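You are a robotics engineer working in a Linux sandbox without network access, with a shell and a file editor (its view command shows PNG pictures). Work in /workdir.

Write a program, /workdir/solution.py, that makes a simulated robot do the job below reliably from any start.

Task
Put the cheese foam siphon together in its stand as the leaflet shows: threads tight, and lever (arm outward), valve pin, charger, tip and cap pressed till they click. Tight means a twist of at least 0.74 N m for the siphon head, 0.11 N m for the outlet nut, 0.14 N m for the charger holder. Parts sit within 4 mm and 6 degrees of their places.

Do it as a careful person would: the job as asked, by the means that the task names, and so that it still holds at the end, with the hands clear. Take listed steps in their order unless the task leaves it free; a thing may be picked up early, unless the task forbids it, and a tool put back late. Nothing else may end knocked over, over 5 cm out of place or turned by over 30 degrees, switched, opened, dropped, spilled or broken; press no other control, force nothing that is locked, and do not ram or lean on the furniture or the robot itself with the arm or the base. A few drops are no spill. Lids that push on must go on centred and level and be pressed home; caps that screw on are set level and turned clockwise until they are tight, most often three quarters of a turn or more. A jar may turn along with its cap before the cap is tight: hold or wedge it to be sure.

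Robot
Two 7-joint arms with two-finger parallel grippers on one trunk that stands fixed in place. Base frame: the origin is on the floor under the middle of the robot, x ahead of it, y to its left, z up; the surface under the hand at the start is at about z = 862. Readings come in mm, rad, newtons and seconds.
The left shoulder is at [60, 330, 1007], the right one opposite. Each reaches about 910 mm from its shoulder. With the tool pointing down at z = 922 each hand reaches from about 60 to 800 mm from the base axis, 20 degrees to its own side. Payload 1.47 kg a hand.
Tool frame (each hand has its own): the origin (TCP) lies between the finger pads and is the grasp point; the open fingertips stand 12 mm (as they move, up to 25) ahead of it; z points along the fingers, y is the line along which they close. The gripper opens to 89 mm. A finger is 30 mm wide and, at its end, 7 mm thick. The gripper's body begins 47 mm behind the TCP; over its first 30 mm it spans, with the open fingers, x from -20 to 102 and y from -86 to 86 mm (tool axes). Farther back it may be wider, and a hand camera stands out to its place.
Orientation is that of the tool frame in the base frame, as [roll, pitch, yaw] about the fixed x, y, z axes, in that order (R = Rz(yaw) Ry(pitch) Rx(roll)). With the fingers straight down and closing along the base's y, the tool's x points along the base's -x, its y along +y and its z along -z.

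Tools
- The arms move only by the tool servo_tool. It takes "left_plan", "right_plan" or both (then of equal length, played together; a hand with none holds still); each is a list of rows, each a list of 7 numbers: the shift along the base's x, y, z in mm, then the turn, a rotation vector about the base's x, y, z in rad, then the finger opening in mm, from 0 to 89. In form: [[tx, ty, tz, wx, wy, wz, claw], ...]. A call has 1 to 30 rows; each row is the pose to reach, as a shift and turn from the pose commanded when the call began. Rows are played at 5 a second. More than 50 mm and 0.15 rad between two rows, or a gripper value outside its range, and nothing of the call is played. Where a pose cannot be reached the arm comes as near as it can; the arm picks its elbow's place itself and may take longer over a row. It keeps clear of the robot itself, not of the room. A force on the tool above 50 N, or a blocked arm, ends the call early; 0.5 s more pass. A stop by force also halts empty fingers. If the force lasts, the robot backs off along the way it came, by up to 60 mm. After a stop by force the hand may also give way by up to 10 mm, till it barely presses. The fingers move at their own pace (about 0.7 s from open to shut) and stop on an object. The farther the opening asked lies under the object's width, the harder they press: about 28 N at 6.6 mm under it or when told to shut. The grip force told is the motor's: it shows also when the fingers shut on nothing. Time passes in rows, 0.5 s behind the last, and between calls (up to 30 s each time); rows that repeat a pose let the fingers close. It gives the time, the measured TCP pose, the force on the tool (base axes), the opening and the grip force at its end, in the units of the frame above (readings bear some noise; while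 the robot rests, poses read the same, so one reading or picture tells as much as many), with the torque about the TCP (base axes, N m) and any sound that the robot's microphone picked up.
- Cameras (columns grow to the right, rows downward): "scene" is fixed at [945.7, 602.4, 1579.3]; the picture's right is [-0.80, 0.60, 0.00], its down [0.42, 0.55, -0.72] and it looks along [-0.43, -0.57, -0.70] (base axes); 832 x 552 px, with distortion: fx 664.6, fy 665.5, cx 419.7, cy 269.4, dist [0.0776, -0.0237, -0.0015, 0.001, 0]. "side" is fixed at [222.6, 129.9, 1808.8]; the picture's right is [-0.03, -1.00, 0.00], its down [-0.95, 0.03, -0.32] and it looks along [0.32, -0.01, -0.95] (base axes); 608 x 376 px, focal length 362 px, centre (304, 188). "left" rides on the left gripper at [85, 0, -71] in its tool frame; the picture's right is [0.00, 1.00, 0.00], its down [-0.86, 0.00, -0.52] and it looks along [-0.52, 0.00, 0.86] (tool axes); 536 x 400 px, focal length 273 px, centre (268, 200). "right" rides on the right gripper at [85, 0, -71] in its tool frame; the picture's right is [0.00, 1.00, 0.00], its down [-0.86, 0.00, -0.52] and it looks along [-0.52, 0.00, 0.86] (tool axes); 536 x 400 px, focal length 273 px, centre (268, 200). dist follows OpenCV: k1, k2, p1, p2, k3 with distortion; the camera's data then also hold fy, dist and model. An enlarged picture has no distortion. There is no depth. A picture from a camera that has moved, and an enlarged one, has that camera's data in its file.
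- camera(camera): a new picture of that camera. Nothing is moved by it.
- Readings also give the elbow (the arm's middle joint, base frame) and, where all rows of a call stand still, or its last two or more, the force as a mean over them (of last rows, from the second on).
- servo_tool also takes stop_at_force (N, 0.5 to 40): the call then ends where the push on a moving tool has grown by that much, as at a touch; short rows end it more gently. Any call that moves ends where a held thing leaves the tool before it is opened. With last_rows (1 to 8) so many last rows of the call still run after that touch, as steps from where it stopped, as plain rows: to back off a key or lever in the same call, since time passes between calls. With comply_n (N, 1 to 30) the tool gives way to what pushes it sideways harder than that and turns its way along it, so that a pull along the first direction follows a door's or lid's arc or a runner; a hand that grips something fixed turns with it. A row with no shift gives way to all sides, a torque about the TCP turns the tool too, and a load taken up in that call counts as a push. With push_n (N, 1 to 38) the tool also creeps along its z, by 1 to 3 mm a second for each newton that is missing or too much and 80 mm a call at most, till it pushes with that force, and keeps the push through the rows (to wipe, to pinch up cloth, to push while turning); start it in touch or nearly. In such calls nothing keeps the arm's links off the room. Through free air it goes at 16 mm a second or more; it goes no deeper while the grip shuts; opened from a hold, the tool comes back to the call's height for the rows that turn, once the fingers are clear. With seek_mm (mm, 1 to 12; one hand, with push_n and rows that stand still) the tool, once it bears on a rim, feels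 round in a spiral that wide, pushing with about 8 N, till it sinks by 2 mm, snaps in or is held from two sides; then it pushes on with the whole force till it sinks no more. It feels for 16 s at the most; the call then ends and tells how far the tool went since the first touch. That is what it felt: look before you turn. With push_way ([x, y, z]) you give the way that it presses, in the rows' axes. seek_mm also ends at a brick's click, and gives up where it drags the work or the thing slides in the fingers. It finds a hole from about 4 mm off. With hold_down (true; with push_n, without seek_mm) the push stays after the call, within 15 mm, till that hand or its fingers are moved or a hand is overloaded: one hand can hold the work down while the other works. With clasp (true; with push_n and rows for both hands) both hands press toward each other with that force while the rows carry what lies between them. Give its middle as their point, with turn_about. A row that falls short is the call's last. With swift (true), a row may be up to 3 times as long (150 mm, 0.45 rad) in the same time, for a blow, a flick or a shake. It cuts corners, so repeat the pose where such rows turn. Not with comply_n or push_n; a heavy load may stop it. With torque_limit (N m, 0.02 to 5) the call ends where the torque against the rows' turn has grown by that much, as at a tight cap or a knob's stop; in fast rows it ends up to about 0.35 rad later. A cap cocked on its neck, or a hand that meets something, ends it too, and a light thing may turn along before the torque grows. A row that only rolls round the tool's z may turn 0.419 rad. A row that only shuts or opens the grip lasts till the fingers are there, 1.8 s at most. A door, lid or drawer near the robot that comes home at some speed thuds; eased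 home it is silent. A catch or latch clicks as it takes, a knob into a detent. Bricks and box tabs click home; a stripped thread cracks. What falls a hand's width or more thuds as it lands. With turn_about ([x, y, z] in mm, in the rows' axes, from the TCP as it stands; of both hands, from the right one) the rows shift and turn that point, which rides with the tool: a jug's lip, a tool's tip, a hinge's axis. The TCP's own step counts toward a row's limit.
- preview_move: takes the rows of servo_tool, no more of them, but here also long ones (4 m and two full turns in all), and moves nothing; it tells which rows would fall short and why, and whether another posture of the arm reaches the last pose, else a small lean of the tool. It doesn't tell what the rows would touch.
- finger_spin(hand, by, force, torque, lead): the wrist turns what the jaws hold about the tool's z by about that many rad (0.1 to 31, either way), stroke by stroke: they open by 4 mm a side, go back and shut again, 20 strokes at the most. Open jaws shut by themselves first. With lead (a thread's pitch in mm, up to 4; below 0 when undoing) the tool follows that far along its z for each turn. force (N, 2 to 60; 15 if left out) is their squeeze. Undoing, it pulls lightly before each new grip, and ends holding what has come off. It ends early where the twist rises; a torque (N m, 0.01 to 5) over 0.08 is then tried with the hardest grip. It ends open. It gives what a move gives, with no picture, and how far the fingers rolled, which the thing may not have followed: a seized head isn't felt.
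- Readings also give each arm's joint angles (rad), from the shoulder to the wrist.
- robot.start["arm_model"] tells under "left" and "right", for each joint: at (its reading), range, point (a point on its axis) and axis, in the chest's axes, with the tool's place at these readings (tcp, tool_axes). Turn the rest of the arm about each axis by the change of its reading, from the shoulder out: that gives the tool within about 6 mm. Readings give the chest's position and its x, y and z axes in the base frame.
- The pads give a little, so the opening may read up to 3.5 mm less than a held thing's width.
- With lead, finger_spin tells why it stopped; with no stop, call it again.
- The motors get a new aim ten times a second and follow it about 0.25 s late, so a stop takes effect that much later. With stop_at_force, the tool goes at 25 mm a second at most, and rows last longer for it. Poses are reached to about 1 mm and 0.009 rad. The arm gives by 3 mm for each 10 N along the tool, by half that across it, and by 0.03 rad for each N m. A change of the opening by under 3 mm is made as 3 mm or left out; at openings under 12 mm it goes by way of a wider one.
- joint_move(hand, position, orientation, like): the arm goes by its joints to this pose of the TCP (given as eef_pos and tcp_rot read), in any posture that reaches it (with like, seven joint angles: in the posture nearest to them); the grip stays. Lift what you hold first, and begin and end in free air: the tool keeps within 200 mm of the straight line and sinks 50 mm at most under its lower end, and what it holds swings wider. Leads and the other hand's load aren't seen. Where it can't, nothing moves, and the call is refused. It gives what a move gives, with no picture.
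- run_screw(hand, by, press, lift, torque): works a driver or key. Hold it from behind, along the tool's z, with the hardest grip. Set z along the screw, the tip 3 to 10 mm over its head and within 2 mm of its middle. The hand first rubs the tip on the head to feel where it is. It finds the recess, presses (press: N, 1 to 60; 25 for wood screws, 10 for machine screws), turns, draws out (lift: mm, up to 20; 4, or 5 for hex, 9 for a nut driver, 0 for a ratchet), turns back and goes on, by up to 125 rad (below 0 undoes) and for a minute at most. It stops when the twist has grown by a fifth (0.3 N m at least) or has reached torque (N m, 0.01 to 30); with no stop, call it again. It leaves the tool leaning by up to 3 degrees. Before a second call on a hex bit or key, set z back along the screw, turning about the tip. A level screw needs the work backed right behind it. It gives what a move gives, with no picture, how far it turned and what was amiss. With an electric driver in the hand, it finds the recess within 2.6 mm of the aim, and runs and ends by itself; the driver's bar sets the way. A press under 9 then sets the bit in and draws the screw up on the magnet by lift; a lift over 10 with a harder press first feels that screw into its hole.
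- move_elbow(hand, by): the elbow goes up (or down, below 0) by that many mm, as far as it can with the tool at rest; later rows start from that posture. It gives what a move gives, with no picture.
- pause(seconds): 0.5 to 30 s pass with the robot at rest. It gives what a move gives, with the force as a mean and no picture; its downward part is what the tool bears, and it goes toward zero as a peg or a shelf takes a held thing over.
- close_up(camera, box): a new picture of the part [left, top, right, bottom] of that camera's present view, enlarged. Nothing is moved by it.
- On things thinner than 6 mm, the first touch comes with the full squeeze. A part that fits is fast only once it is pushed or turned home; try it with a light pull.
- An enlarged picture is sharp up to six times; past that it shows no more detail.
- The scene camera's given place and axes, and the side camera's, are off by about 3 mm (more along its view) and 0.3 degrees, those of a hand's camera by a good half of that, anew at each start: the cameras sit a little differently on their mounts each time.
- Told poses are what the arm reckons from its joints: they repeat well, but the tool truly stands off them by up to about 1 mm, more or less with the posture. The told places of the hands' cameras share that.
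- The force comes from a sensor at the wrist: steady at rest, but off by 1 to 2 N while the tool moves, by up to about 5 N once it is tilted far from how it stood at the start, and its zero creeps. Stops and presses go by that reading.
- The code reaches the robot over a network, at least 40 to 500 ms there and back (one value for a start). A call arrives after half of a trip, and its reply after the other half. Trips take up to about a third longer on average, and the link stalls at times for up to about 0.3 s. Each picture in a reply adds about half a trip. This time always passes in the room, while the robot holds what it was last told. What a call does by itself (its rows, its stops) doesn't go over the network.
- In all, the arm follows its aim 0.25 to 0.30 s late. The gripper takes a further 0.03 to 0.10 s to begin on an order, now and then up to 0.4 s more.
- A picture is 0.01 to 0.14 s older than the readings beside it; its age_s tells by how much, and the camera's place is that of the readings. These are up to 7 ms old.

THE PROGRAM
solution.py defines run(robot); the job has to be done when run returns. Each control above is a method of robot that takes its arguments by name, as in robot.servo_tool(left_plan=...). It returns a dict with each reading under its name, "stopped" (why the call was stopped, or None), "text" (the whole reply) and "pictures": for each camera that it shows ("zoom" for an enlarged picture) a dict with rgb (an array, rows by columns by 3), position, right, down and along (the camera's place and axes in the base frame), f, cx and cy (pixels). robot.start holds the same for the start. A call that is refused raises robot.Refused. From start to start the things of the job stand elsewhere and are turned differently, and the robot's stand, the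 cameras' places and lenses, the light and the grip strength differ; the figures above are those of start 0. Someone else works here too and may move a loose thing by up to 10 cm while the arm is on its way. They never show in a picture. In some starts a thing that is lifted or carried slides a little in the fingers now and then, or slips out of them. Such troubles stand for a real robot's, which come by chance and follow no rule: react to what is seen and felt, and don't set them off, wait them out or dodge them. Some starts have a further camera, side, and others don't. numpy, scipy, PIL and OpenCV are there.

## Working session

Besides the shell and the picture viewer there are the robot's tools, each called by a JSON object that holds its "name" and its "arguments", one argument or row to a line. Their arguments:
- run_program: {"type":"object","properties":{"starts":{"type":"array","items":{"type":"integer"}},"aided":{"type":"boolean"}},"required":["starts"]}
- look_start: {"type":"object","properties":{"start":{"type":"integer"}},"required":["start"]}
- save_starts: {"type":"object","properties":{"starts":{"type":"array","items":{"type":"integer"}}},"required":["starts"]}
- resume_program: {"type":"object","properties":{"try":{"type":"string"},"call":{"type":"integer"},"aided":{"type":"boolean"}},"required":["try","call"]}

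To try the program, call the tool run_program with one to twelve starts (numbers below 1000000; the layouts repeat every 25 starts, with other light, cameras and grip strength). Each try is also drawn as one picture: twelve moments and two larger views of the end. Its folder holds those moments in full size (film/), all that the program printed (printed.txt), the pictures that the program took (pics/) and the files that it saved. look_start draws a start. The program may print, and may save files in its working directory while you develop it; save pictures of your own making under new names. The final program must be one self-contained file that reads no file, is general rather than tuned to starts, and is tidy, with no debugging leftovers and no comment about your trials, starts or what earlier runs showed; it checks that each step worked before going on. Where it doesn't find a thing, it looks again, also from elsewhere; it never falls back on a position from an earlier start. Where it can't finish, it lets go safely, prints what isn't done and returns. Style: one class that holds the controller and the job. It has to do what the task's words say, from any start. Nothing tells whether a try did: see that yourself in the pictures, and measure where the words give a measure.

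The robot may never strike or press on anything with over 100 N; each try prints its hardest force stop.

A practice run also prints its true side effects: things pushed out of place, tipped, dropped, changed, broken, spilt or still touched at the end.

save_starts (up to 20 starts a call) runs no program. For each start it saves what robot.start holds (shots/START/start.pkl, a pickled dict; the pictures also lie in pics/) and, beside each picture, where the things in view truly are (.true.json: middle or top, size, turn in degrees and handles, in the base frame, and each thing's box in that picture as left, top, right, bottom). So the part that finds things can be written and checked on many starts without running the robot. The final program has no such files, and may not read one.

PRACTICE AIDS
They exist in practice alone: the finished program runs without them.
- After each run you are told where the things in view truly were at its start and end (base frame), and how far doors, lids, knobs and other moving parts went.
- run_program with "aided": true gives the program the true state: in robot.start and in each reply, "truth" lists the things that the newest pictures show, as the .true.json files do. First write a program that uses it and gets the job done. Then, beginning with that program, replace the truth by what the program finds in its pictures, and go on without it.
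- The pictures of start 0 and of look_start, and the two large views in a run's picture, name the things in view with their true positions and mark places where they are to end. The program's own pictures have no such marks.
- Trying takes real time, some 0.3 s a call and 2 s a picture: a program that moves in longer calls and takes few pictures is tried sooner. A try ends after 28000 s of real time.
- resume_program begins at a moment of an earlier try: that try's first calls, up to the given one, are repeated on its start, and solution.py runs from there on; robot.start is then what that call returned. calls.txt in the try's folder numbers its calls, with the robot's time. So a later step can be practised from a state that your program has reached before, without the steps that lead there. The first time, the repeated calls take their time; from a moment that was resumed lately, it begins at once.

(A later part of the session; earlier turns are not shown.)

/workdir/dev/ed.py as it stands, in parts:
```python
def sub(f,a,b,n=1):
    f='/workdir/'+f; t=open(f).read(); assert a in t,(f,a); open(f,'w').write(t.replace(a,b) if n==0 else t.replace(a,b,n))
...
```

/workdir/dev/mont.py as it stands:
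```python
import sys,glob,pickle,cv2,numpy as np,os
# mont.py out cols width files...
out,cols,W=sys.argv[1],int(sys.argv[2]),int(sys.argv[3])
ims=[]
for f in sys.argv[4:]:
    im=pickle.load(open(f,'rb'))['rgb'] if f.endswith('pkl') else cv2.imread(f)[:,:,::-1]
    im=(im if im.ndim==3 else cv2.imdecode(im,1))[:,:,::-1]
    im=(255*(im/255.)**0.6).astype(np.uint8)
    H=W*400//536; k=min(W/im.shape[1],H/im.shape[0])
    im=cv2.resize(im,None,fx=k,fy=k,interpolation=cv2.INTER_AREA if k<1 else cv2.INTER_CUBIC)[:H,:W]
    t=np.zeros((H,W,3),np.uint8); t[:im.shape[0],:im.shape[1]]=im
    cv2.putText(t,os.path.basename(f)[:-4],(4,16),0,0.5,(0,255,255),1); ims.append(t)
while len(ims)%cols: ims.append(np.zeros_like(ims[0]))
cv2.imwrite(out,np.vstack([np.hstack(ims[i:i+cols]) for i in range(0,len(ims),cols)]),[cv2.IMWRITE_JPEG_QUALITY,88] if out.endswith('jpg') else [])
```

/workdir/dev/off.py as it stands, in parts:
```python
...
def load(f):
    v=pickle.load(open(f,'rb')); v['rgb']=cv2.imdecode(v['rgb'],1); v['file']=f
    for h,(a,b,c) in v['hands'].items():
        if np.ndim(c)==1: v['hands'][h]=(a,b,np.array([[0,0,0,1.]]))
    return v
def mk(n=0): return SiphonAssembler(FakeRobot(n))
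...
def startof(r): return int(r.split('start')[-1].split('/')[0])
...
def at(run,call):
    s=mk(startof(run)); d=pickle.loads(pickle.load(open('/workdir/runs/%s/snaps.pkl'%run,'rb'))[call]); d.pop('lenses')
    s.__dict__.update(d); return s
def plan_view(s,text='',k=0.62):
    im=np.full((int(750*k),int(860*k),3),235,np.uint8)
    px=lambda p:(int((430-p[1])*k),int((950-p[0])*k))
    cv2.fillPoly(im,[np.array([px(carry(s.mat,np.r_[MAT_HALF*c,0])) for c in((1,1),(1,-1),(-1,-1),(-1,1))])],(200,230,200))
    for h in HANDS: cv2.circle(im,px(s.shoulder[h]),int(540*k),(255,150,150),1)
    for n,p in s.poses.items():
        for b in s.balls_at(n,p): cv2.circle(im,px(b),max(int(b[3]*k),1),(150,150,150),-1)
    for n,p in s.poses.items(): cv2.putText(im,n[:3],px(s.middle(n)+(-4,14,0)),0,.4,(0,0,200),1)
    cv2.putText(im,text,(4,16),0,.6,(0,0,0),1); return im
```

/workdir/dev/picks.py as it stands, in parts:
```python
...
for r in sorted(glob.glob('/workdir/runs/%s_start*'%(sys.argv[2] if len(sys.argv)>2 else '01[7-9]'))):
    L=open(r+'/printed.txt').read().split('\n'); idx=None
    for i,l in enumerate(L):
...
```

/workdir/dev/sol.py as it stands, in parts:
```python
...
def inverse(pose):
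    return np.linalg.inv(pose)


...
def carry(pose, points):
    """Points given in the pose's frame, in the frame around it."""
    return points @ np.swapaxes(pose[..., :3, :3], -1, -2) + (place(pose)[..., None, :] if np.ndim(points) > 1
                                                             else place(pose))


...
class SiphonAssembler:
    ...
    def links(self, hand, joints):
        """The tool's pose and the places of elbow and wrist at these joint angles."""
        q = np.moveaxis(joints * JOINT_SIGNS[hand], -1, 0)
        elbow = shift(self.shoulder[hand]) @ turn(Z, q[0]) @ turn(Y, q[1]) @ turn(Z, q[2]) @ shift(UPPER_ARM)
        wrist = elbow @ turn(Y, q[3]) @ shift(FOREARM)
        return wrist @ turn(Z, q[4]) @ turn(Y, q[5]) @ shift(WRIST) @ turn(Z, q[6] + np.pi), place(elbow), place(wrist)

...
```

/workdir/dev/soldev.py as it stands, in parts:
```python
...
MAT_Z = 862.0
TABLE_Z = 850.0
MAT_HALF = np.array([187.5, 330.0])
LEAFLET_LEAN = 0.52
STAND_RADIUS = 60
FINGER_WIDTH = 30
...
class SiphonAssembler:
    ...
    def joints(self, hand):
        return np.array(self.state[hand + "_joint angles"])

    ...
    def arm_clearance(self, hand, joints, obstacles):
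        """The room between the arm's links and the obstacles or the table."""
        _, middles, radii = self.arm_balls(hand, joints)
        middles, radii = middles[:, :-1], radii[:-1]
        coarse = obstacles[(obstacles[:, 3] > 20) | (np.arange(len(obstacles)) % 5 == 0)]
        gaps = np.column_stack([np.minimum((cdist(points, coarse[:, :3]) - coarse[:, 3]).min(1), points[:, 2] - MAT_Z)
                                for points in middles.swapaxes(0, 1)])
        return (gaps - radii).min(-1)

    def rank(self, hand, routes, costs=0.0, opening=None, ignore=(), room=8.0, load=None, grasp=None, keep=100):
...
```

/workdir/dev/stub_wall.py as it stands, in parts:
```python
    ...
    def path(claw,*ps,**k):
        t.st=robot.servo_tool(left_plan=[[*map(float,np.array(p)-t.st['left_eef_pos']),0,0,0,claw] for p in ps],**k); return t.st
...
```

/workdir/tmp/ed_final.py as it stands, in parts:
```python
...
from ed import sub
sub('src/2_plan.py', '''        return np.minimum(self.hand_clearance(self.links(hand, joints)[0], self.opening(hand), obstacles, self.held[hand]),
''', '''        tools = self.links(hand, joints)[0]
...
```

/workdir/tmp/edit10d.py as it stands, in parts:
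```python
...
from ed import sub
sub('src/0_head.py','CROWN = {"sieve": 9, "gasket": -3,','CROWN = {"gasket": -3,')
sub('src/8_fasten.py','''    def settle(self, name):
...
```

```bash
cd /workdir; cat > dev/t_elbow2.py <<'E'
from off import *
import collections
drift=collections.defaultdict(list)
for r in sorted(glob.glob('/workdir/runs/0[2-8]*/snaps.pkl')):
    run=r.replace('/snaps.pkl',''); n=startof(run)
    S=pickle.load(open(r,'rb'))
    if len(S)<300: continue
    log={int(l.split()[0][1:]):l for l in open(run+'/printed.txt') if l.startswith('#')}
    s=mk(n); D={c:pickle.loads(S[c]) for c in sorted(S)}; mat=D[max(D)]['mat']; s.shoulder=D[max(D)]['shoulder']
    base=None; shown=set()
    for c,d in D.items():
        q=np.array(d['state']['right_joint angles']); e=carry(inverse(mat),s.links('right',q)[1])
        l=log.get(c,'').split()
        if len(l)<5 or l[3]!='r': continue
        if l[4]=='jm': base=e
        elif base is not None: drift[l[2].split('<')[0]].append((round(e[1]-base[1]),round(e[1]),run[-11:],c))
        if e[1]<-825 and (l[2],l[4]=='jm') not in shown: shown.add((l[2],l[4]=='jm')); print(run[-11:],c,l[2],l[4]=='jm',e.round(),base.round())
for k,v in drift.items(): print(k,len(v),sorted(v)[:3])
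E
cd dev; timeout 300 python3 t_elbow2.py | cut -c1-200
```

```text
021_start42 233 observe<gather True [-217. -845.  321.] [-217. -845.  321.]
021_start42 246 park<screw True [ -84. -863.  334.] [ -84. -863.  334.]
022_start42 258 observe<gather True [-143. -846.  350.] [-143. -846.  350.]
022_start42 268 park<screw True [  -8. -857.  319.] [  -8. -857.  319.]
pick 1289 [(-42, -481, '022_start40', 304), (-39, -504, '021_start40', 318), (-21, -588, '45_start239', 555)]
steer 538 [(-18, -612, '022_start42', 682), (-18, -612, '022_start42', 683), (-17, -644, '027_start49', 622)]
lower 256 [(-20, -614, '022_start42', 684), (-20, -514, '024_start37', 682), (-20, -505, '30_start202', 625)]
let_go 615 [(-88, -471, '024_start36', 81), (-79, -478, '027_start64', 89), (-76, -479, '022_start39', 77)]
observe 130 [(-9, -210, '021_start33', 275), (-8, -504, '021_start31', 99), (-8, -339, '021_start35', 271)]
steady 122 [(-23, -445, '024_start32', 451), (-23, -445, '024_start32', 452), (-9, -340, '021_start31', 511)]
bring 66 [(-24, -712, '024_start37', 638), (-21, -690, '022_start39', 434), (-20, -620, '027_start69', 469)]
point_lever 18 [(-10, -408, '021_start31', 295), (-8, -398, '027_start69', 295), (-7, -406, '021_start31', 281)]
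press 373 [(-44, -407, '027_start69', 613), (-44, -405, '027_start69', 658), (-41, -403, '027_start69', 612)]
set_in 87 [(-63, -528, '021_start40', 322), (-57, -521, '021_start40', 321), (-51, -515, '021_start40', 320)]
crown 156 [(-21, -468, '024_start36', 573), (-18, -481, '022_start30', 496), (-17, -476, '024_start37', 567)]
wind 508 [(-22, -469, '024_start36', 590), (-21, -469, '024_start36', 582), (-21, -468, '024_start36', 586)]
roll 837 [(-22, -469, '024_start36', 585), (-22, -469, '024_start36', 589), (-21, -469, '024_start36', 581)]
screw 45 [(-7, -501, '30_start202', 424), (-7, -443, '024_start56', 398), (-7, -265, '022_start43', 301)]
put_down 80 [(0, -552, '45_start239', 302), (0, -552, '45_start239', 303), (0, -438, '021_start35', 101)]
line_up 2 [(113, -360, '021_start31', 562), (114, -352, '024_start56', 555)]
move_stand 14 [(-79, -462, '024_start36', 78), (-75, -458, '024_start36', 79), (-70, -468, '027_start64', 86)]
overlook 13 [(-1, -347, '027_start65', 375), (0, -681, '027_start67', 167), (0, -654, '022_start42', 143)]
turn_siphon 36 [(-9, -422, '027_start69', 252), (-9, -422, '027_start69', 253), (-9, -422, '027_start69', 254)]
holds 4 [(-19, -692, '024_start37', 267), (0, -673, '024_start37', 266), (0, -628, '45_start239', 557)]
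set_jaws 47 [(-2, -495, '59_start287', 312), (-1, -680, '45_start239', 361), (-1, -679, '45_start239', 381)]
close_in 20 [(3, -428, '59_start287', 370), (7, -424, '59_start287', 371), (8, -604, '59_start287', 706)]
```

```bash
cd /workdir; python3 - <<'E'
import sys; sys.path.insert(0,'dev')
from ed import *
sub('src/0_head.py','''MAT_HALF = np.array([187.5, 330.0])
''','''MAT_HALF = np.array([187.5, 330.0])
ROOM_TO_THE_RIGHT = 915  # from the mat's middle to just before the room's wall
''')
sub('src/2_plan.py','''        """The room between the arm's links and the obstacles or the table."""''','''        """The room between the arm's links and the obstacles, the table or the room's wall."""''')
sub('src/2_plan.py','''        gaps = np.column_stack([np.minimum((cdist(points, coarse[:, :3]) - coarse[:, 3]).min(1), points[:, 2] - MAT_Z)
                                for points in middles.swapaxes(0, 1)])
        return (gaps - radii).min(-1)
''','''        gaps = np.column_stack([(cdist(points, coarse[:, :3]) - coarse[:, 3]).min(1)
                                for points in middles.swapaxes(0, 1)])
        local = carry(inverse(self.mat), middles)
        return (np.min([gaps, local[..., 1] + ROOM_TO_THE_RIGHT, local[..., 2]], 0) - radii).min(-1)
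''')
E
dev/mk; cat > dev/t_wall2.py <<'E'
"""dry run; least mat y of the right elbow along all moves"""
import sys; sys.path.insert(0,'/workdir/dev')
from audit import *
import soldev
soldev.ROOM_TO_THE_RIGHT=float(os.environ.get('W',915))
class W(Audit):
    low=(0,)
    def setq(s,h,q):
        if h=='right':
            y=carry(inverse(s.mat),s.links(h,np.linspace(s.joints(h),q,8))[1])[:,1].min()
            s.low=min(s.low,(round(y),s.calls))
        super().setq(h,q)
for n in map(int,sys.argv[1:]):
    s=W(n); t=time.time(); buf=io.StringIO()
    try:
        with contextlib.redirect_stdout(buf): s.run()
    except Exception: traceback.print_exc(-1,file=sys.stdout)
    print(n,'W',soldev.ROOM_TO_THE_RIGHT,'low',s.low,' '.join(s.out),*[l for l in buf.getvalue().split('\n') if l and not l.startswith('The ')],'c',s.calls,'%.0fs'%(time.time()-t),flush=True)
E
export OMP_NUM_THREADS=1 OPENBLAS_NUM_THREADS=1
echo 7 17 0 24 32 42 | xargs -n1 -P2 python3 dev/t_wall2.py 2>&1 | sed 's/| [a-z]* [lr][0-4]\.[0-9]\/[-0-9]* /./g' | cut -c1-400
```

```text
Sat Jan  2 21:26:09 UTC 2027
7 W 915.0 low (-819, 95) ....| lev l4.5/-75! ......c 466 82s
17 W 915.0 low (-767, 451) ~hol r1.8/90 ~tip r2.0/-90 ~cap r2.2/0 [445. -75.] ....| lev -inf/0! ~lev l5.4/4850 .......c 525 105s
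0 W 915.0 low (-775, 438) ...........c 456 92s
24 W 915.0 low (-816, 411) ~lev r7.2/4090 .....| pin -inf/0! ~pin l2.6/90 ......c 491 114s
32 W 915.0 low (-819, 97) ....| lev l4.5/-75! ......c 466 86s
42 W 915.0 low (-823, 496) ~tip l1.8/-90 ~cap r2.2/0 [466. -55.] ....| lev -inf/0! ~lev l5.2/4850 ..jaws(bring pin) .....c 535 109s
```

```bash
cd /workdir; python3 dev/mont.py tmp/m.jpg 4 380 shots/4/pics/000_left.png shots/8/pics/000_left.png shots/10/pics/000_left.png shots/13/pics/000_left.png shots/7/pics/000_left.png shots/7/pics/000_right.png shots/7/pics/000_scene.png shots/4/pics/000_scene.png; ls shots/4/pics
```

```text
000_left.json
000_left.png
000_left.true.json
000_right.json
000_right.png
000_right.true.json
000_scene.json
000_scene.png
000_scene.true.json
000_side.json
000_side.png
000_side.true.json
```

View /workdir/tmp/m.jpg

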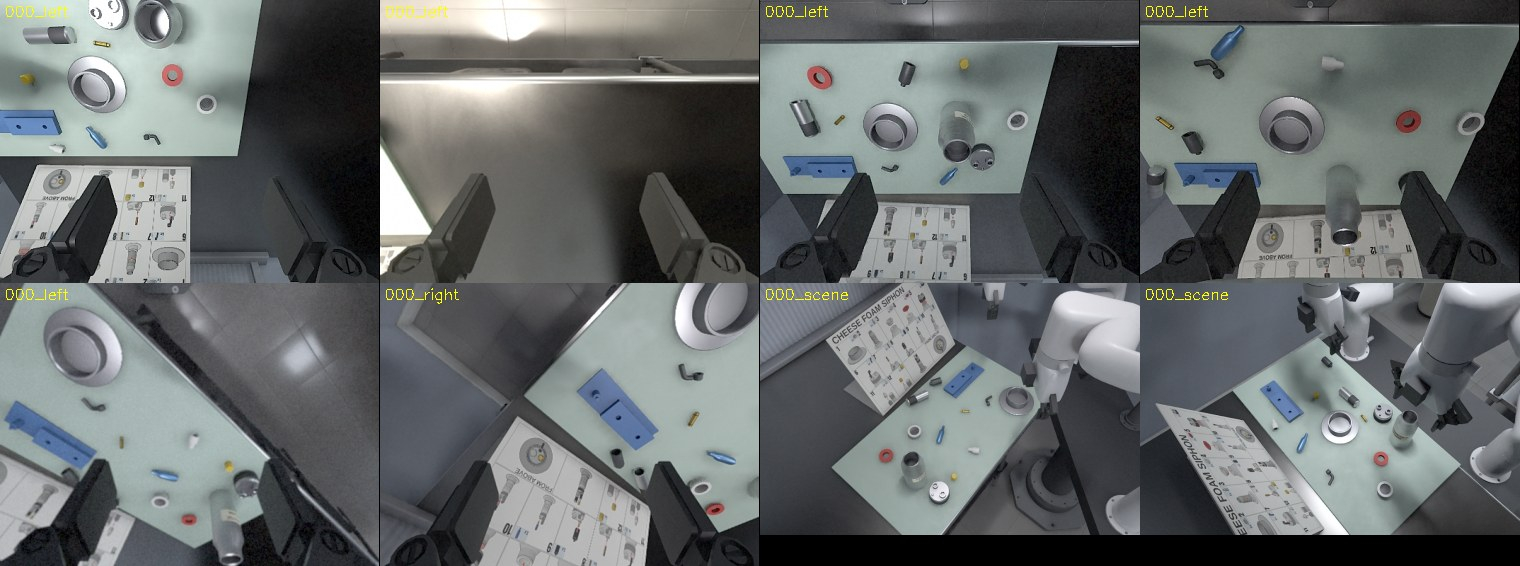

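```bash
cd /workdir; grep -n "ROOM_TO_THE_RIGHT" solution.py; diff tmp/final_v11.py solution.py; export OMP_NUM_THREADS=1 OPENBLAS_NUM_THREADS=1; echo 7 | W=5000 xargs -n1 -P2 python3 dev/t_wall2.py 2>&1 | sed 's/| [a-z]* [lr][0-4]\.[0-9]\/[-0-9]* /./g' | cut -c1-400
```

```text
31:ROOM_TO_THE_RIGHT = 915  # from the mat's middle to just before the room's wall
521:        return (np.min([gaps, local[..., 1] + ROOM_TO_THE_RIGHT, local[..., 2]], 0) - radii).min(-1)
30a31
> ROOM_TO_THE_RIGHT = 915  # from the mat's middle to just before the room's wall
513c514
<         """The room between the arm's links and the obstacles or the table."""
---
>         """The room between the arm's links and the obstacles, the table or the room's wall."""
517c518
<         gaps = np.column_stack([np.minimum((cdist(points, coarse[:, :3]) - coarse[:, 3]).min(1), points[:, 2] - MAT_Z)
---
>         gaps = np.column_stack([(cdist(points, coarse[:, :3]) - coarse[:, 3]).min(1)
519c520,521
<         return (gaps - radii).min(-1)
---
>         local = carry(inverse(self.mat), middles)
>         return (np.min([gaps, local[..., 1] + ROOM_TO_THE_RIGHT, local[..., 2]], 0) - radii).min(-1)
7 W 5000.0 low (-881, 89) ....| lev l4.5/-75! ......c 463 88s
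```

```bash
cd /workdir; dev/mk; cp solution.py tmp/final_v12.py; rm -rf tmp/src_v12; cp -r src tmp/src_v12; awk 'length>120' solution.py | wc -l
```

```text
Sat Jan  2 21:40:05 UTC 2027
0
```

{"name": "run_program", "arguments": {
  "starts": [307,310,311,312,313,317,324,325]
}}

```text
start 307: the program ran to its end; ended at 1107 s after 659 calls; force stops 0; side effects: none; picture: runs/089_start307/film.png
truly, at the start (base frame, mm): siphon stand middle [344.0, -46.0, 881.0], turned 137.0 degrees; siphon bottle middle [697.0, 201.0, 934.0], turned -129.0 degrees; neck sieve middle [698.0, 48.0, 871.0], turned -137.0 degrees; head gasket middle [787.0, 121.0, 867.0], turned -149.0 degrees; siphon head middle [632.0, 253.0, 884.0], turned 126.0 degrees; siphon lever middle [436.0, -55.0, 868.0], turned 120.0 degrees; brass valve pin middle [525.0, -20.0, 866.0], turned -101.0 degrees; outlet nut middle [619.0, -149.0, 873.0], turned 108.0 degrees; gas charger middle [614.0, 65.0, 871.0], turned -111.0 degrees; charger holder middle [685.0, -83.0, 875.0], turned 25.0 degrees; foam tip middle [517.0, 128.0, 871.0], turned -15.0 degrees; tip cap middle [586.0, 209.0, 871.0], turned -133.0 degrees; small drying block middle [511.0, -158.0, 878.0], turned -135.0 degrees
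truly, at the end (base frame, mm): siphon stand middle [344.0, -46.0, 881.0], turned 138.0 degrees; siphon bottle middle [345.0, -46.0, 942.0], turned -70.0 degrees; neck sieve middle [345.0, -45.0, 1010.0], turned 162.0 degrees; head gasket middle [345.0, -46.0, 1018.0], turned 115.0 degrees; siphon head middle [345.0, -46.0, 1025.0], turned -126.0 degrees; siphon lever middle [320.0, -24.0, 1031.0], turned -125.0 degrees; brass valve pin middle [355.0, -32.0, 1050.0], turned 25.0 degrees; outlet nut middle [355.0, -32.0, 1057.0], turned -120.0 degrees; gas charger middle [337.0, -58.0, 1067.0], turned -73.0 degrees; charger holder middle [337.0, -58.0, 1074.0], turned -73.0 degrees; foam tip middle [355.0, -32.0, 1088.0], turned 54.0 degrees; tip cap middle [355.0, -32.0, 1104.0], turned -156.0 degrees
The head is tight at 0.94 N m.
The lever is pressed home, with a click.
The pin is pressed home, with a click.
The nut is tight at 0.19 N m.
The charger is pressed home, with a click.
The holder is tight at 0.23 N m.
The tip is pressed home, with a click.
The cap is pressed home, with a click.
The siphon is put together.

start 310: the program ran to its end; ended at 1173 s after 712 calls; force stops 0; side effects: none; picture: runs/089_start310/film.png
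truly, at the start (base frame, mm): siphon stand middle [517.0, 92.0, 881.0], turned -167.0 degrees; siphon bottle middle [485.0, 235.0, 934.0], turned -145.0 degrees; neck sieve middle [493.0, 366.0, 871.0], turned 92.0 degrees; head gasket middle [406.0, -26.0, 867.0], turned 19.0 degrees; siphon head middle [587.0, 298.0, 884.0], turned 101.0 degrees; siphon lever middle [627.0, 72.0, 868.0], turned 152.0 degrees; brass valve pin middle [496.0, -17.0, 866.0], turned -142.0 degrees; outlet nut middle [401.0, 141.0, 873.0], turned 65.0 degrees; gas charger middle [652.0, 220.0, 871.0], turned 141.0 degrees; charger holder middle [489.0, -83.0, 875.0], turned 3.0 degrees; foam tip middle [414.0, -172.0, 871.0], turned -139.0 degrees; tip cap middle [382.0, 250.0, 871.0], turned 14.0 degrees; small drying block middle [623.0, -100.0, 878.0], turned -90.0 degrees
truly, at the end (base frame, mm): siphon stand middle [517.0, 92.0, 881.0], turned -167.0 degrees; siphon bottle middle [516.0, 91.0, 942.0], turned -121.0 degrees; neck sieve middle [516.0, 90.0, 1010.0], turned 88.0 degrees; head gasket middle [517.0, 90.0, 1018.0], turned 24.0 degrees; siphon head middle [516.0, 91.0, 1025.0], turned -87.0 degrees; siphon lever middle [483.0, 92.0, 1031.0], turned -87.0 degrees; brass valve pin middle [515.0, 108.0, 1050.0], turned 62.0 degrees; outlet nut middle [515.0, 108.0, 1057.0], turned -19.0 degrees; gas charger middle [517.0, 76.0, 1067.0], turned 114.0 degrees; charger holder middle [517.0, 76.0, 1074.0], turned -77.0 degrees; foam tip middle [515.0, 108.0, 1088.0], turned 93.0 degrees; tip cap middle [515.0, 108.0, 1104.0], turned -43.0 degrees
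The head is tight at 0.93 N m.
The lever is pressed home, with a click.
The pin is pressed home, with a click.
The nut is tight at 0.20 N m.
The charger is pressed home, with a click.
The holder is tight at 0.22 N m.
The tip is pressed home, with a click.
The cap is pressed home, with a click.
The siphon is put together.

start 311: the program ran to its end; ended at 1393 s after 707 calls; force stops 0; side effects: none; picture: runs/089_start311/film.png
truly, at the start (base frame, mm): siphon stand middle [625.0, -47.0, 881.0], turned 81.0 degrees; siphon bottle middle [470.0, -145.0, 934.0], turned 36.0 degrees; neck sieve middle [448.0, 45.0, 871.0], turned 148.0 degrees; head gasket middle [661.0, 246.0, 867.0], turned 137.0 degrees; siphon head middle [580.0, 115.0, 884.0], turned 117.0 degrees; siphon lever middle [713.0, -103.0, 868.0], turned 112.0 degrees; brass valve pin middle [548.0, 55.0, 866.0], turned 67.0 degrees; outlet nut middle [585.0, -253.0, 873.0], turned 77.0 degrees; gas charger middle [421.0, -56.0, 871.0], turned -80.0 degrees; charger holder middle [490.0, 0.0, 875.0], turned -145.0 degrees; foam tip middle [357.0, -156.0, 871.0], turned -137.0 degrees; tip cap middle [647.0, -192.0, 871.0], turned 90.0 degrees; small drying block middle [511.0, -228.0, 878.0], turned -135.0 degrees
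truly, at the end (base frame, mm): siphon stand middle [519.0, -84.0, 881.0], turned 81.0 degrees; siphon bottle middle [518.0, -83.0, 942.0], turned 94.0 degrees; neck sieve middle [518.0, -84.0, 1010.0], turned -154.0 degrees; head gasket middle [518.0, -84.0, 1018.0], turned 132.0 degrees; siphon head middle [518.0, -83.0, 1025.0], turned -8.0 degrees; siphon lever middle [510.0, -116.0, 1031.0], turned -9.0 degrees; brass valve pin middle [501.0, -81.0, 1050.0], turned 84.0 degrees; outlet nut middle [501.0, -81.0, 1057.0], turned 173.0 degrees; gas charger middle [533.0, -86.0, 1067.0], turned -68.0 degrees; charger holder middle [533.0, -86.0, 1074.0], turned -106.0 degrees; foam tip middle [501.0, -81.0, 1088.0], turned -173.0 degrees; tip cap middle [501.0, -81.0, 1104.0], turned 51.0 degrees; small drying block middle [511.0, -228.0, 878.0], turned -135.0 degrees
The head is tight at 1.05 N m.
The lever is pressed home, with a click.
The pin is pressed home, with a click.
The nut is tight at 0.20 N m.
The charger is pressed home, with a click.
The holder is tight at 0.22 N m.
The tip is pressed home, with a click.
The cap is pressed home, with a click.
The siphon is put together.

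start 312: the program ran to its end; ended at 1161 s after 688 calls; force stops 0; side effects: none; picture: runs/089_start312/film.png
truly, at the start (base frame, mm): siphon stand middle [466.0, -16.0, 881.0], turned 128.0 degrees; siphon bottle middle [793.0, 115.0, 934.0], turned 70.0 degrees; neck sieve middle [558.0, 59.0, 871.0], turned 176.0 degrees; head gasket middle [720.0, 197.0, 867.0], turned 120.0 degrees; siphon head middle [659.0, 52.0, 884.0], turned 132.0 degrees; siphon lever middle [672.0, -196.0, 868.0], turned -99.0 degrees; brass valve pin middle [626.0, -136.0, 866.0], turned 138.0 degrees; outlet nut middle [723.0, -45.0, 873.0], turned 27.0 degrees; gas charger middle [620.0, -53.0, 871.0], turned -55.0 degrees; charger holder middle [356.0, -114.0, 875.0], turned 53.0 degrees; foam tip middle [522.0, -107.0, 871.0], turned -4.0 degrees; tip cap middle [421.0, -216.0, 871.0], turned -58.0 degrees; small drying block middle [511.0, -228.0, 878.0], turned -135.0 degrees
truly, at the end (base frame, mm): siphon stand middle [466.0, -16.0, 881.0], turned 128.0 degrees; siphon bottle middle [465.0, -16.0, 942.0], turned -153.0 degrees; neck sieve middle [465.0, -16.0, 1010.0], turned 14.0 degrees; head gasket middle [465.0, -16.0, 1018.0], turned -89.0 degrees; siphon head middle [465.0, -16.0, 1025.0], turned 134.0 degrees; siphon lever middle [491.0, 5.0, 1031.0], turned 134.0 degrees; brass valve pin middle [477.0, -28.0, 1050.0], turned -75.0 degrees; outlet nut middle [477.0, -28.0, 1057.0], turned 177.0 degrees; gas charger middle [454.0, -5.0, 1067.0], turned 110.0 degrees; charger holder middle [454.0, -5.0, 1074.0], turned -52.0 degrees; foam tip middle [477.0, -28.0, 1088.0], turned -53.0 degrees; tip cap middle [477.0, -28.0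, 1104.0], turned -130.0 degrees; small drying block middle [511.0, -228.0, 878.0], turned -135.0 degrees
The head is tight at 0.95 N m.
The lever is pressed home, with a click.
The pin is pressed home, with a click.
The nut is tight at 0.18 N m.
The charger is pressed home, with a click.
The holder is tight at 0.22 N m.
The tip is pressed home, with a click.
The cap is pressed home, with a click.
The siphon is put together.

start 313: the program ran to its end; ended at 1690 s after 1532 calls; force stops 0; side effects: siphon holder on the floor; picture: runs/089_start313/film.png
truly, at the start (base frame, mm): siphon stand middle [460.0, 19.0, 881.0], turned 90.0 degrees; siphon bottle middle [578.0, 112.0, 934.0], turned 158.0 degrees; neck sieve middle [446.0, 337.0, 871.0], turned -119.0 degrees; head gasket middle [446.0, 230.0, 867.0], turned 14.0 degrees; siphon head middle [595.0, 271.0, 884.0], turned 124.0 degrees; siphon lever middle [357.0, -101.0, 868.0], turned -173.0 degrees; brass valve pin middle [451.0, -212.0, 866.0], turned 129.0 degrees; outlet nut middle [492.0, -170.0, 873.0], turned 95.0 degrees; gas charger middle [320.0, -60.0, 871.0], turned 37.0 degrees; charger holder middle [587.0, -286.0, 875.0], turned 149.0 degrees; foam tip middle [348.0, 93.0, 871.0], turned 83.0 degrees; tip cap middle [656.0, -92.0, 871.0], turned -63.0 degrees; small drying block middle [573.0, -150.0, 878.0], turned -90.0 degrees
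truly, at the end (base frame, mm): siphon stand middle [459.0, 19.0, 881.0], turned 90.0 degrees; siphon bottle middle [459.0, 18.0, 942.0], turned 163.0 degrees; neck sieve middle [459.0, 18.0, 1010.0], turned -173.0 degrees; head gasket middle [459.0, 19.0, 1018.0], turned -11.0 degrees; siphon head middle [459.0, 18.0, 1025.0], turned -97.0 degrees; siphon lever middle [426.0, 26.0, 1031.0], turned -97.0 degrees; brass valve pin middle [461.0, 35.0, 1050.0], turned -68.0 degrees; outlet nut middle [461.0, 35.0, 1057.0], turned -80.0 degrees; gas charger middle [457.0, 3.0, 1067.0], turned -108.0 degrees; charger holder middle [363.0, -36.0, 13.0], turned -18.0 degrees; foam tip middle [348.0, 93.0, 871.0], turned 83.0 degrees; tip cap middle [656.0, -92.0, 871.0], turned -63.0 degrees
The head is tight at 0.94 N m.
The lever is pressed home, with a click.
The pin is pressed home, with a click.
The nut is tight at 0.20 N m.
The charger is pressed home, with a click.
The holder has slipped from the fingers.
Not fitted: holder, tip, cap

start 317: the program ran to its end; ended at 573 s after 370 calls; force stops 0; side effects: none; picture: runs/089_start317/film.png
truly, at the start (base frame, mm): siphon stand middle [671.0, 95.0, 881.0], turned -130.0 degrees; siphon bottle middle [833.0, 158.0, 934.0], turned 92.0 degrees; neck sieve middle [460.0, 56.0, 871.0], turned 106.0 degrees; head gasket middle [655.0, 297.0, 867.0], turned 99.0 degrees; siphon head middle [770.0, 264.0, 884.0], turned -43.0 degrees; siphon lever middle [816.0, 58.0, 868.0], turned -50.0 degrees; brass valve pin middle [314.0, -59.0, 866.0], turned -18.0 degrees; outlet nut middle [595.0, 220.0, 873.0], turned -60.0 degrees; gas charger middle [501.0, -223.0, 876.0], turned -21.0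 degrees; charger holder middle [427.0, -80.0, 875.0], turned -34.0 degrees; foam tip middle [569.0, 58.0, 871.0], turned 55.0 degrees; tip cap middle [634.0, -8.0, 871.0], turned -83.0 degrees; small drying block middle [554.0, -161.0, 878.0], turned -127.0 degrees
truly, at the end (base frame, mm): siphon stand middle [442.0, -80.0, 881.0], turned -137.0 degrees; siphon bottle middle [441.0, -79.0, 942.0], turned -73.0 degrees; neck sieve middle [441.0, -79.0, 1010.0], turned 90.0 degrees; head gasket middle [491.0, -197.0, 879.0], turned 176.0 degrees; siphon head middle [770.0, 264.0, 884.0], turned -43.0 degrees; siphon lever middle [816.0, 58.0, 868.0], turned -50.0 degrees; brass valve pin middle [314.0, -59.0, 866.0], turned -18.0 degrees; outlet nut middle [595.0, 220.0, 873.0], turned -60.0 degrees; gas charger middle [501.0, -223.0, 876.0], turned -20.0 degrees; charger holder middle [504.0, 146.0, 875.0], turned -151.0 degrees; foam tip middle [392.0, 29.0, 872.0], turned -30.0 degrees; tip cap middle [348.0, -14.0, 871.0], turned -51.0 degrees
The gasket has slipped from the fingers.
Not fitted: gasket, head, lever, pin, nut, charger, holder, tip, cap

start 324: the program ran to its end; ended at 1655 s after 900 calls; force stops 0; side effects: none; picture: runs/089_start324/film.png
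truly, at the start (base frame, mm): siphon stand middle [409.0, -77.0, 881.0], turned -134.0 degrees; siphon bottle middle [620.0, -8.0, 934.0], turned -131.0 degrees; neck sieve middle [738.0, 277.0, 871.0], turned 53.0 degrees; head gasket middle [639.0, 241.0, 867.0], turned -62.0 degrees; siphon head middle [476.0, 42.0, 884.0], turned -75.0 degrees; siphon lever middle [493.0, -141.0, 873.0], turned -129.0 degrees; brass valve pin middle [500.0, -31.0, 866.0], turned -28.0 degrees; outlet nut middle [773.0, 95.0, 873.0], turned -67.0 degrees; gas charger middle [414.0, -218.0, 871.0], turned 114.0 degrees; charger holder middle [530.0, -240.0, 875.0], turned 66.0 degrees; foam tip middle [350.0, -176.0, 871.0], turned -170.0 degrees; tip cap middle [535.0, 82.0, 871.0], turned 109.0 degrees; small drying block middle [526.0, -126.0, 878.0], turned -140.0 degrees
truly, at the end (base frame, mm): siphon stand middle [410.0, -77.0, 881.0], turned -134.0 degrees; siphon bottle middle [411.0, -77.0, 942.0], turned 112.0 degrees; neck sieve middle [410.0, -78.0, 1010.0], turned -168.0 degrees; head gasket middle [410.0, -77.0, 1018.0], turned 102.0 degrees; siphon head middle [411.0, -77.0, 1025.0], turned -76.0 degrees; siphon lever middle [378.0, -83.0, 1031.0], turned -73.0 degrees; brass valve pin middle [407.0, -61.0, 1050.0], turned 47.0 degrees; outlet nut middle [407.0, -61.0, 1057.0], turned -36.0 degrees; gas charger middle [414.0, -92.0, 1067.0], turned -80.0 degrees; charger holder middle [414.0, -92.0, 1074.0], turned -66.0 degrees; foam tip middle [407.0, -61.0, 1088.0], turned 48.0 degrees; tip cap middle [407.0, -61.0, 1104.0], turned 65.0 degrees
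The head is tight at 0.95 N m.
The lever is pressed home, with a click.
The pin is pressed home, with a click.
The nut is tight at 0.18 N m.
The charger is pressed home, with a click.
The holder is tight at 0.22 N m.
The tip is pressed home, with a click.
The cap is pressed home, with a click.
The siphon is put together.

start 325: the program ran to its end; ended at 1391 s after 735 calls; force stops 0; side effects: none; picture: runs/089_start325/film.png
truly, at the start (base frame, mm): siphon stand middle [494.0, 105.0, 881.0], turned 10.0 degrees; siphon bottle middle [791.0, 278.0, 934.0], turned -74.0 degrees; neck sieve middle [822.0, 172.0, 871.0], turned -28.0 degrees; head gasket middle [695.0, 217.0, 867.0], turned 59.0 degrees; siphon head middle [656.0, 135.0, 884.0], turned 135.0 degrees; siphon lever middle [633.0, -83.0, 868.0], turned 147.0 degrees; brass valve pin middle [491.0, -64.0, 866.0], turned 75.0 degrees; outlet nut middle [614.0, -33.0, 873.0], turned 93.0 degrees; gas charger middle [306.0, -104.0, 871.0], turned 146.0 degrees; charger holder middle [338.0, -17.0, 875.0], turned 37.0 degrees; foam tip middle [406.0, -157.0, 871.0], turned 119.0 degrees; tip cap middle [388.0, -70.0, 871.0], turned 2.0 degrees; small drying block middle [511.0, -158.0, 878.0], turned -135.0 degrees
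truly, at the end (base frame, mm): siphon stand middle [494.0, 105.0, 881.0], turned 10.0 degrees; siphon bottle middle [495.0, 105.0, 942.0], turned 48.0 degrees; neck sieve middle [495.0, 106.0, 1010.0], turned 124.0 degrees; head gasket middle [496.0, 106.0, 1018.0], turned -139.0 degrees; siphon head middle [495.0, 105.0, 1025.0], turned 117.0 degrees; siphon lever middle [526.0, 118.0, 1031.0], turned 117.0 degrees; brass valve pin middle [502.0, 90.0, 1050.0], turned -94.0 degrees; outlet nut middle [502.0, 90.0, 1057.0], turned -167.0 degrees; gas charger middle [488.0, 119.0, 1067.0], turned 101.0 degrees; charger holder middle [488.0, 119.0, 1074.0], turned 110.0 degrees; foam tip middle [502.0, 90.0, 1088.0], turned -64.0 degrees; tip cap middle [502.0, 90.0, 1104.0], turned -45.0 degrees
The head is tight at 1.01 N m.
The lever is pressed home, with a click.
The pin is pressed home, with a click.
The nut is tight at 0.20 N m.
The charger is pressed home, with a click.
The holder is tight at 0.23 N m.
The tip is pressed home, with a click.
The cap is pressed home, with a click.
The siphon is put together.
```

```bash
cd /workdir; cat dev/seq.py; cat dev/pics.py; for r in 313 317; do awk '{print $4}' runs/089_start$r/calls.txt | uniq -c | awk '{s+=$1; printf "%s%d@%d ", substr($2,1,1), $1, s}' | fold -w 200 | tail -12; echo; echo; done
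```

```text
import glob,json,numpy as np,os,sys
r,a,b=sys.argv[1],int(sys.argv[2]),int(sys.argv[3])
fs=iter(sorted(glob.glob('/workdir/runs/%s/pics/*_zoom.json'%r),key=lambda f:int(os.path.basename(f).split('_')[0]))); out=[]; last=None
for l in open('/workdir/runs/%s/calls.txt'%r):
    c=l.split(); n=int(c[0]); f=next(fs,None) if c[3]=='close_up' else None
    if not a<=n<=b: continue
    if f:
        j=json.load(open(f)); p=np.array(j['position'])
        d=np.array(j['along'])+np.array(j['right'])*(268-j['cx'])/j['f']+np.array(j['down'])*(200-j['cy'])/j['f']; q=p+d*(870-p[2])/d[2]
        if last is None or abs(p-last).max()>1: out.append('\n#%d %ds cam(%d,%d,%d)'%(n,float(c[1]),*p))
        last=p; out.append('.' if j['f']<560 else ' p%s>(%d,%d) '%(os.path.basename(f).split('_')[0],*q[:2]))
    else: out.append({'servo_tool':'S','joint_move':'J'}.get(c[3],c[3])+('!' if len(c)>4 else ''))
print(''.join(out))
import sys,glob,json,os,pickle; sys.path.insert(0,'/workdir/dev')
from off import *
from PIL import Image
class Pics:
    def __init__(p,run):
        p.P='/workdir/runs/%s/pics/'%run; p.s=s=mk(startof(run)); s.lenses={c:p.pic('000_'+c) for c in ('scene','left','right')}
        s.find_mat([p.dev(c,p.pic('000_'+c)) for c in ('scene','left','right')])
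        fs=iter(sorted(int(os.path.basename(f).split('_')[0]) for f in glob.glob(p.P+'*_zoom.json')))
        p.of={int(l.split()[0]):next(fs,None) for l in open(p.P+'../calls.txt') if l.split()[3]=='close_up'}
    def pic(p,n):
        j=json.load(open(p.P+n+'.json')); j['rgb']=np.array(Image.open(p.P+n+'.png').convert('RGB')); return j
    def dev(p,cam,q):
        v=p.s.develop('scene',q); v['camera']=cam; v['hands']={}; return v
    def zoom(p,cam,n): return p.dev(cam,p.pic('%03d_zoom'%n))
    def scan(p,cam,call,colour=False):
        s=p.s; t=[p.pic('%03d_zoom'%p.of[call+i]) for i in range(4)]
        v=p.dev(cam,dict(t[0],rgb=np.vstack([np.hstack([t[0]['rgb'],t[1]['rgb']]),np.hstack([t[2]['rgb'],t[3]['rgb']])])))
        if colour:
            spots=s.mat_spots(6,-15); s.mat_colour[cam]=np.median(s.sample(v['rgb'],s.project(v,spots[s.in_sight(v,spots)])[None])[0],0).astype(np.float32)
        return v
3 j2@455 s1@456 j1@457 c1@458 j2@460 c1@461 s1@462 j2@464 c1@465 s5@470 j5@475 s1@476 c1@477 s1@478 j2@480 c1@481 j2@483 c1@484 s7@491 j2@493 s1@494 j1@495 c1@496 s6@502 j2@504 s1@505 j2@507 c1@508 j2
@510 c1@511 s1@512 j1@513 c1@514 s8@522 j1@523 c1@524 s1@525 j1@526 c4@530 j1@531 c13@544 j2@546 c1@547 s1@548 j1@549 c11@560 j1@561 c11@572 s1@573 j1@574 c1@575 s1@576 j2@578 c11@589 j2@591 c11@602 s
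1@603 j1@604 c1@605 s1@606 j1@607 c11@618 s1@619 j1@620 c1@621 s1@622 j1@623 c11@634 s1@635 j1@636 c1@637 s1@638 j1@639 c11@650 s1@651 j1@652 c1@653 s1@654 j1@655 c11@666 s7@673 j1@674 c1@675 s1@676 j
4@680 c11@691 j1@692 c11@703 s1@704 j1@705 c1@706 j1@707 c4@711 j1@712 c22@734 j2@736 c1@737 j1@738 c1@739 j3@742 c1@743 s1@744 j1@745 c1@746 j1@747 c4@751 s1@752 j1@753 c17@770 j2@772 c1@773 j3@776 c
1@777 j1@778 c4@782 j1@783 c28@811 j2@813 c1@814 j1@815 c1@816 j3@819 c1@820 j1@821 c1@822 j1@823 c4@827 j1@828 c28@856 j2@858 c1@859 j4@863 c1@864 j1@865 c1@866 j2@868 c1@869 s1@870 j2@872 c11@883 j2
@885 c11@896 j1@897 c11@908 j1@909 c11@920 s1@921 j1@922 c1@923 j1@924 c4@928 j1@929 c22@951 j2@953 c1@954 j3@957 c1@958 j3@961 c1@962 j2@964 s1@965 j2@967 c11@978 s1@979 j1@980 c1@981 s1@982 j1@983 c
11@994 s7@1001 j1@1002 c1@1003 s1@1004 j1@1005 c1@1006 j1@1007 c11@1018 s1@1019 j1@1020 c1@1021 s1@1022 j1@1023 c11@1034 s1@1035 j1@1036 c1@1037 s1@1038 j1@1039 c11@1050 s7@1057 j1@1058 c1@1059 s1@106
0 j3@1063 c11@1074 s7@1081 j2@1083 c1@1084 s1@1085 j2@1087 c11@1098 s1@1099 j1@1100 c1@1101 j1@1102 c4@1106 j1@1107 c22@1129 j3@1132 c1@1133 j3@1136 c1@1137 s1@1138 j1@1139 c11@1150 j1@1151 c11@1162 j
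2@1164 c11@1175 j1@1176 c11@1187 s1@1188 j1@1189 c1@1190 j1@1191 c4@1195 j1@1196 c22@1218 j3@1221 c1@1222 j2@1224 c1@1225 j3@1228 c1@1229 s1@1230 j1@1231 c1@1232 j2@1234 c11@1245 s1@1246 j1@1247 c1@12
48 s1@1249 j1@1250 c11@1261 s1@1262 j1@1263 c1@1264 s1@1265 j1@1266 c11@1277 s7@1284 j1@1285 c1@1286 s1@1287 j1@1288 c8@1296 j2@1298 c11@1309 s1@1310 j1@1311 c1@1312 s1@1313 j1@1314 c1@1315 j1@1316 c1
1@1327 j1@1328 c4@1332 s1@1333 j1@1334 c22@1356 j4@1360 c1@1361 j1@1362 c4@1366 j1@1367 c28@1395 j3@1398 c1@1399 j4@1403 c1@1404 j4@1408 c1@1409 j4@1413 c1@1414 j1@1415 c4@1419 j1@1420 c28@1448 j2@145
0 c1@1451 j1@1452 c1@1453 j3@1456 c1@1457 j1@1458 c1@1459 j2@1461 c28@1489 j2@1491 c1@1492 j1@1493 c1@1494 j1@1495 c1@1496 j2@1498 c28@1526 j1@1527 c1@1528 j1@1529 c1@1530 j2@1532 

j5@5 c5@10 j2@12 c4@16 j2@18 c32@50 j3@53 c1@54 j1@55 c1@56 j1@57 c4@61 j1@62 c5@67 j2@69 c1@70 j2@72 c1@73 j4@77 c1@78 j1@79 c1@80 j4@84 c1@85 j2@87 c1@88 j4@92 c1@93 j5@98 c1@99 j1@100 c1@101 j1@102
 c1@103 s1@104 j1@105 c1@106 s5@111 j1@112 s5@117 j1@118 c1@119 s5@124 j1@125 s5@130 j1@131 c1@132 s5@137 j1@138 s4@142 j4@146 c6@152 j2@154 s1@155 j1@156 c1@157 j1@158 c1@159 j3@162 c1@163 s10@173 j4
@177 c1@178 j2@180 s1@181 j3@184 c1@185 s5@190 j3@193 s1@194 c1@195 j1@196 c1@197 j2@199 c1@200 s5@205 j4@209 c1@210 j1@211 c1@212 s1@213 j2@215 c1@216 s5@221 j2@223 s1@224 c1@225 s1@226 j2@228 c1@229
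 j1@230 c1@231 s5@236 j4@240 c1@241 j2@243 c1@244 s1@245 j2@247 c1@248 s5@253 j2@255 s1@256 c1@257 s1@258 j2@260 c1@261 j6@267 c1@268 j3@271 s5@276 j4@280 c1@281 j1@282 c1@283 j2@285 c1@286 s1@287 j2@
289 c4@293 j1@294 c10@304 j3@307 c1@308 j2@310 c4@314 j1@315 c10@325 j3@328 c1@329 j1@330 c1@331 j2@333 c4@337 j1@338 c8@346 j1@347 c7@354 j1@355 c7@362 j3@365 c1@366 j1@367 c1@368 j2@370 
```

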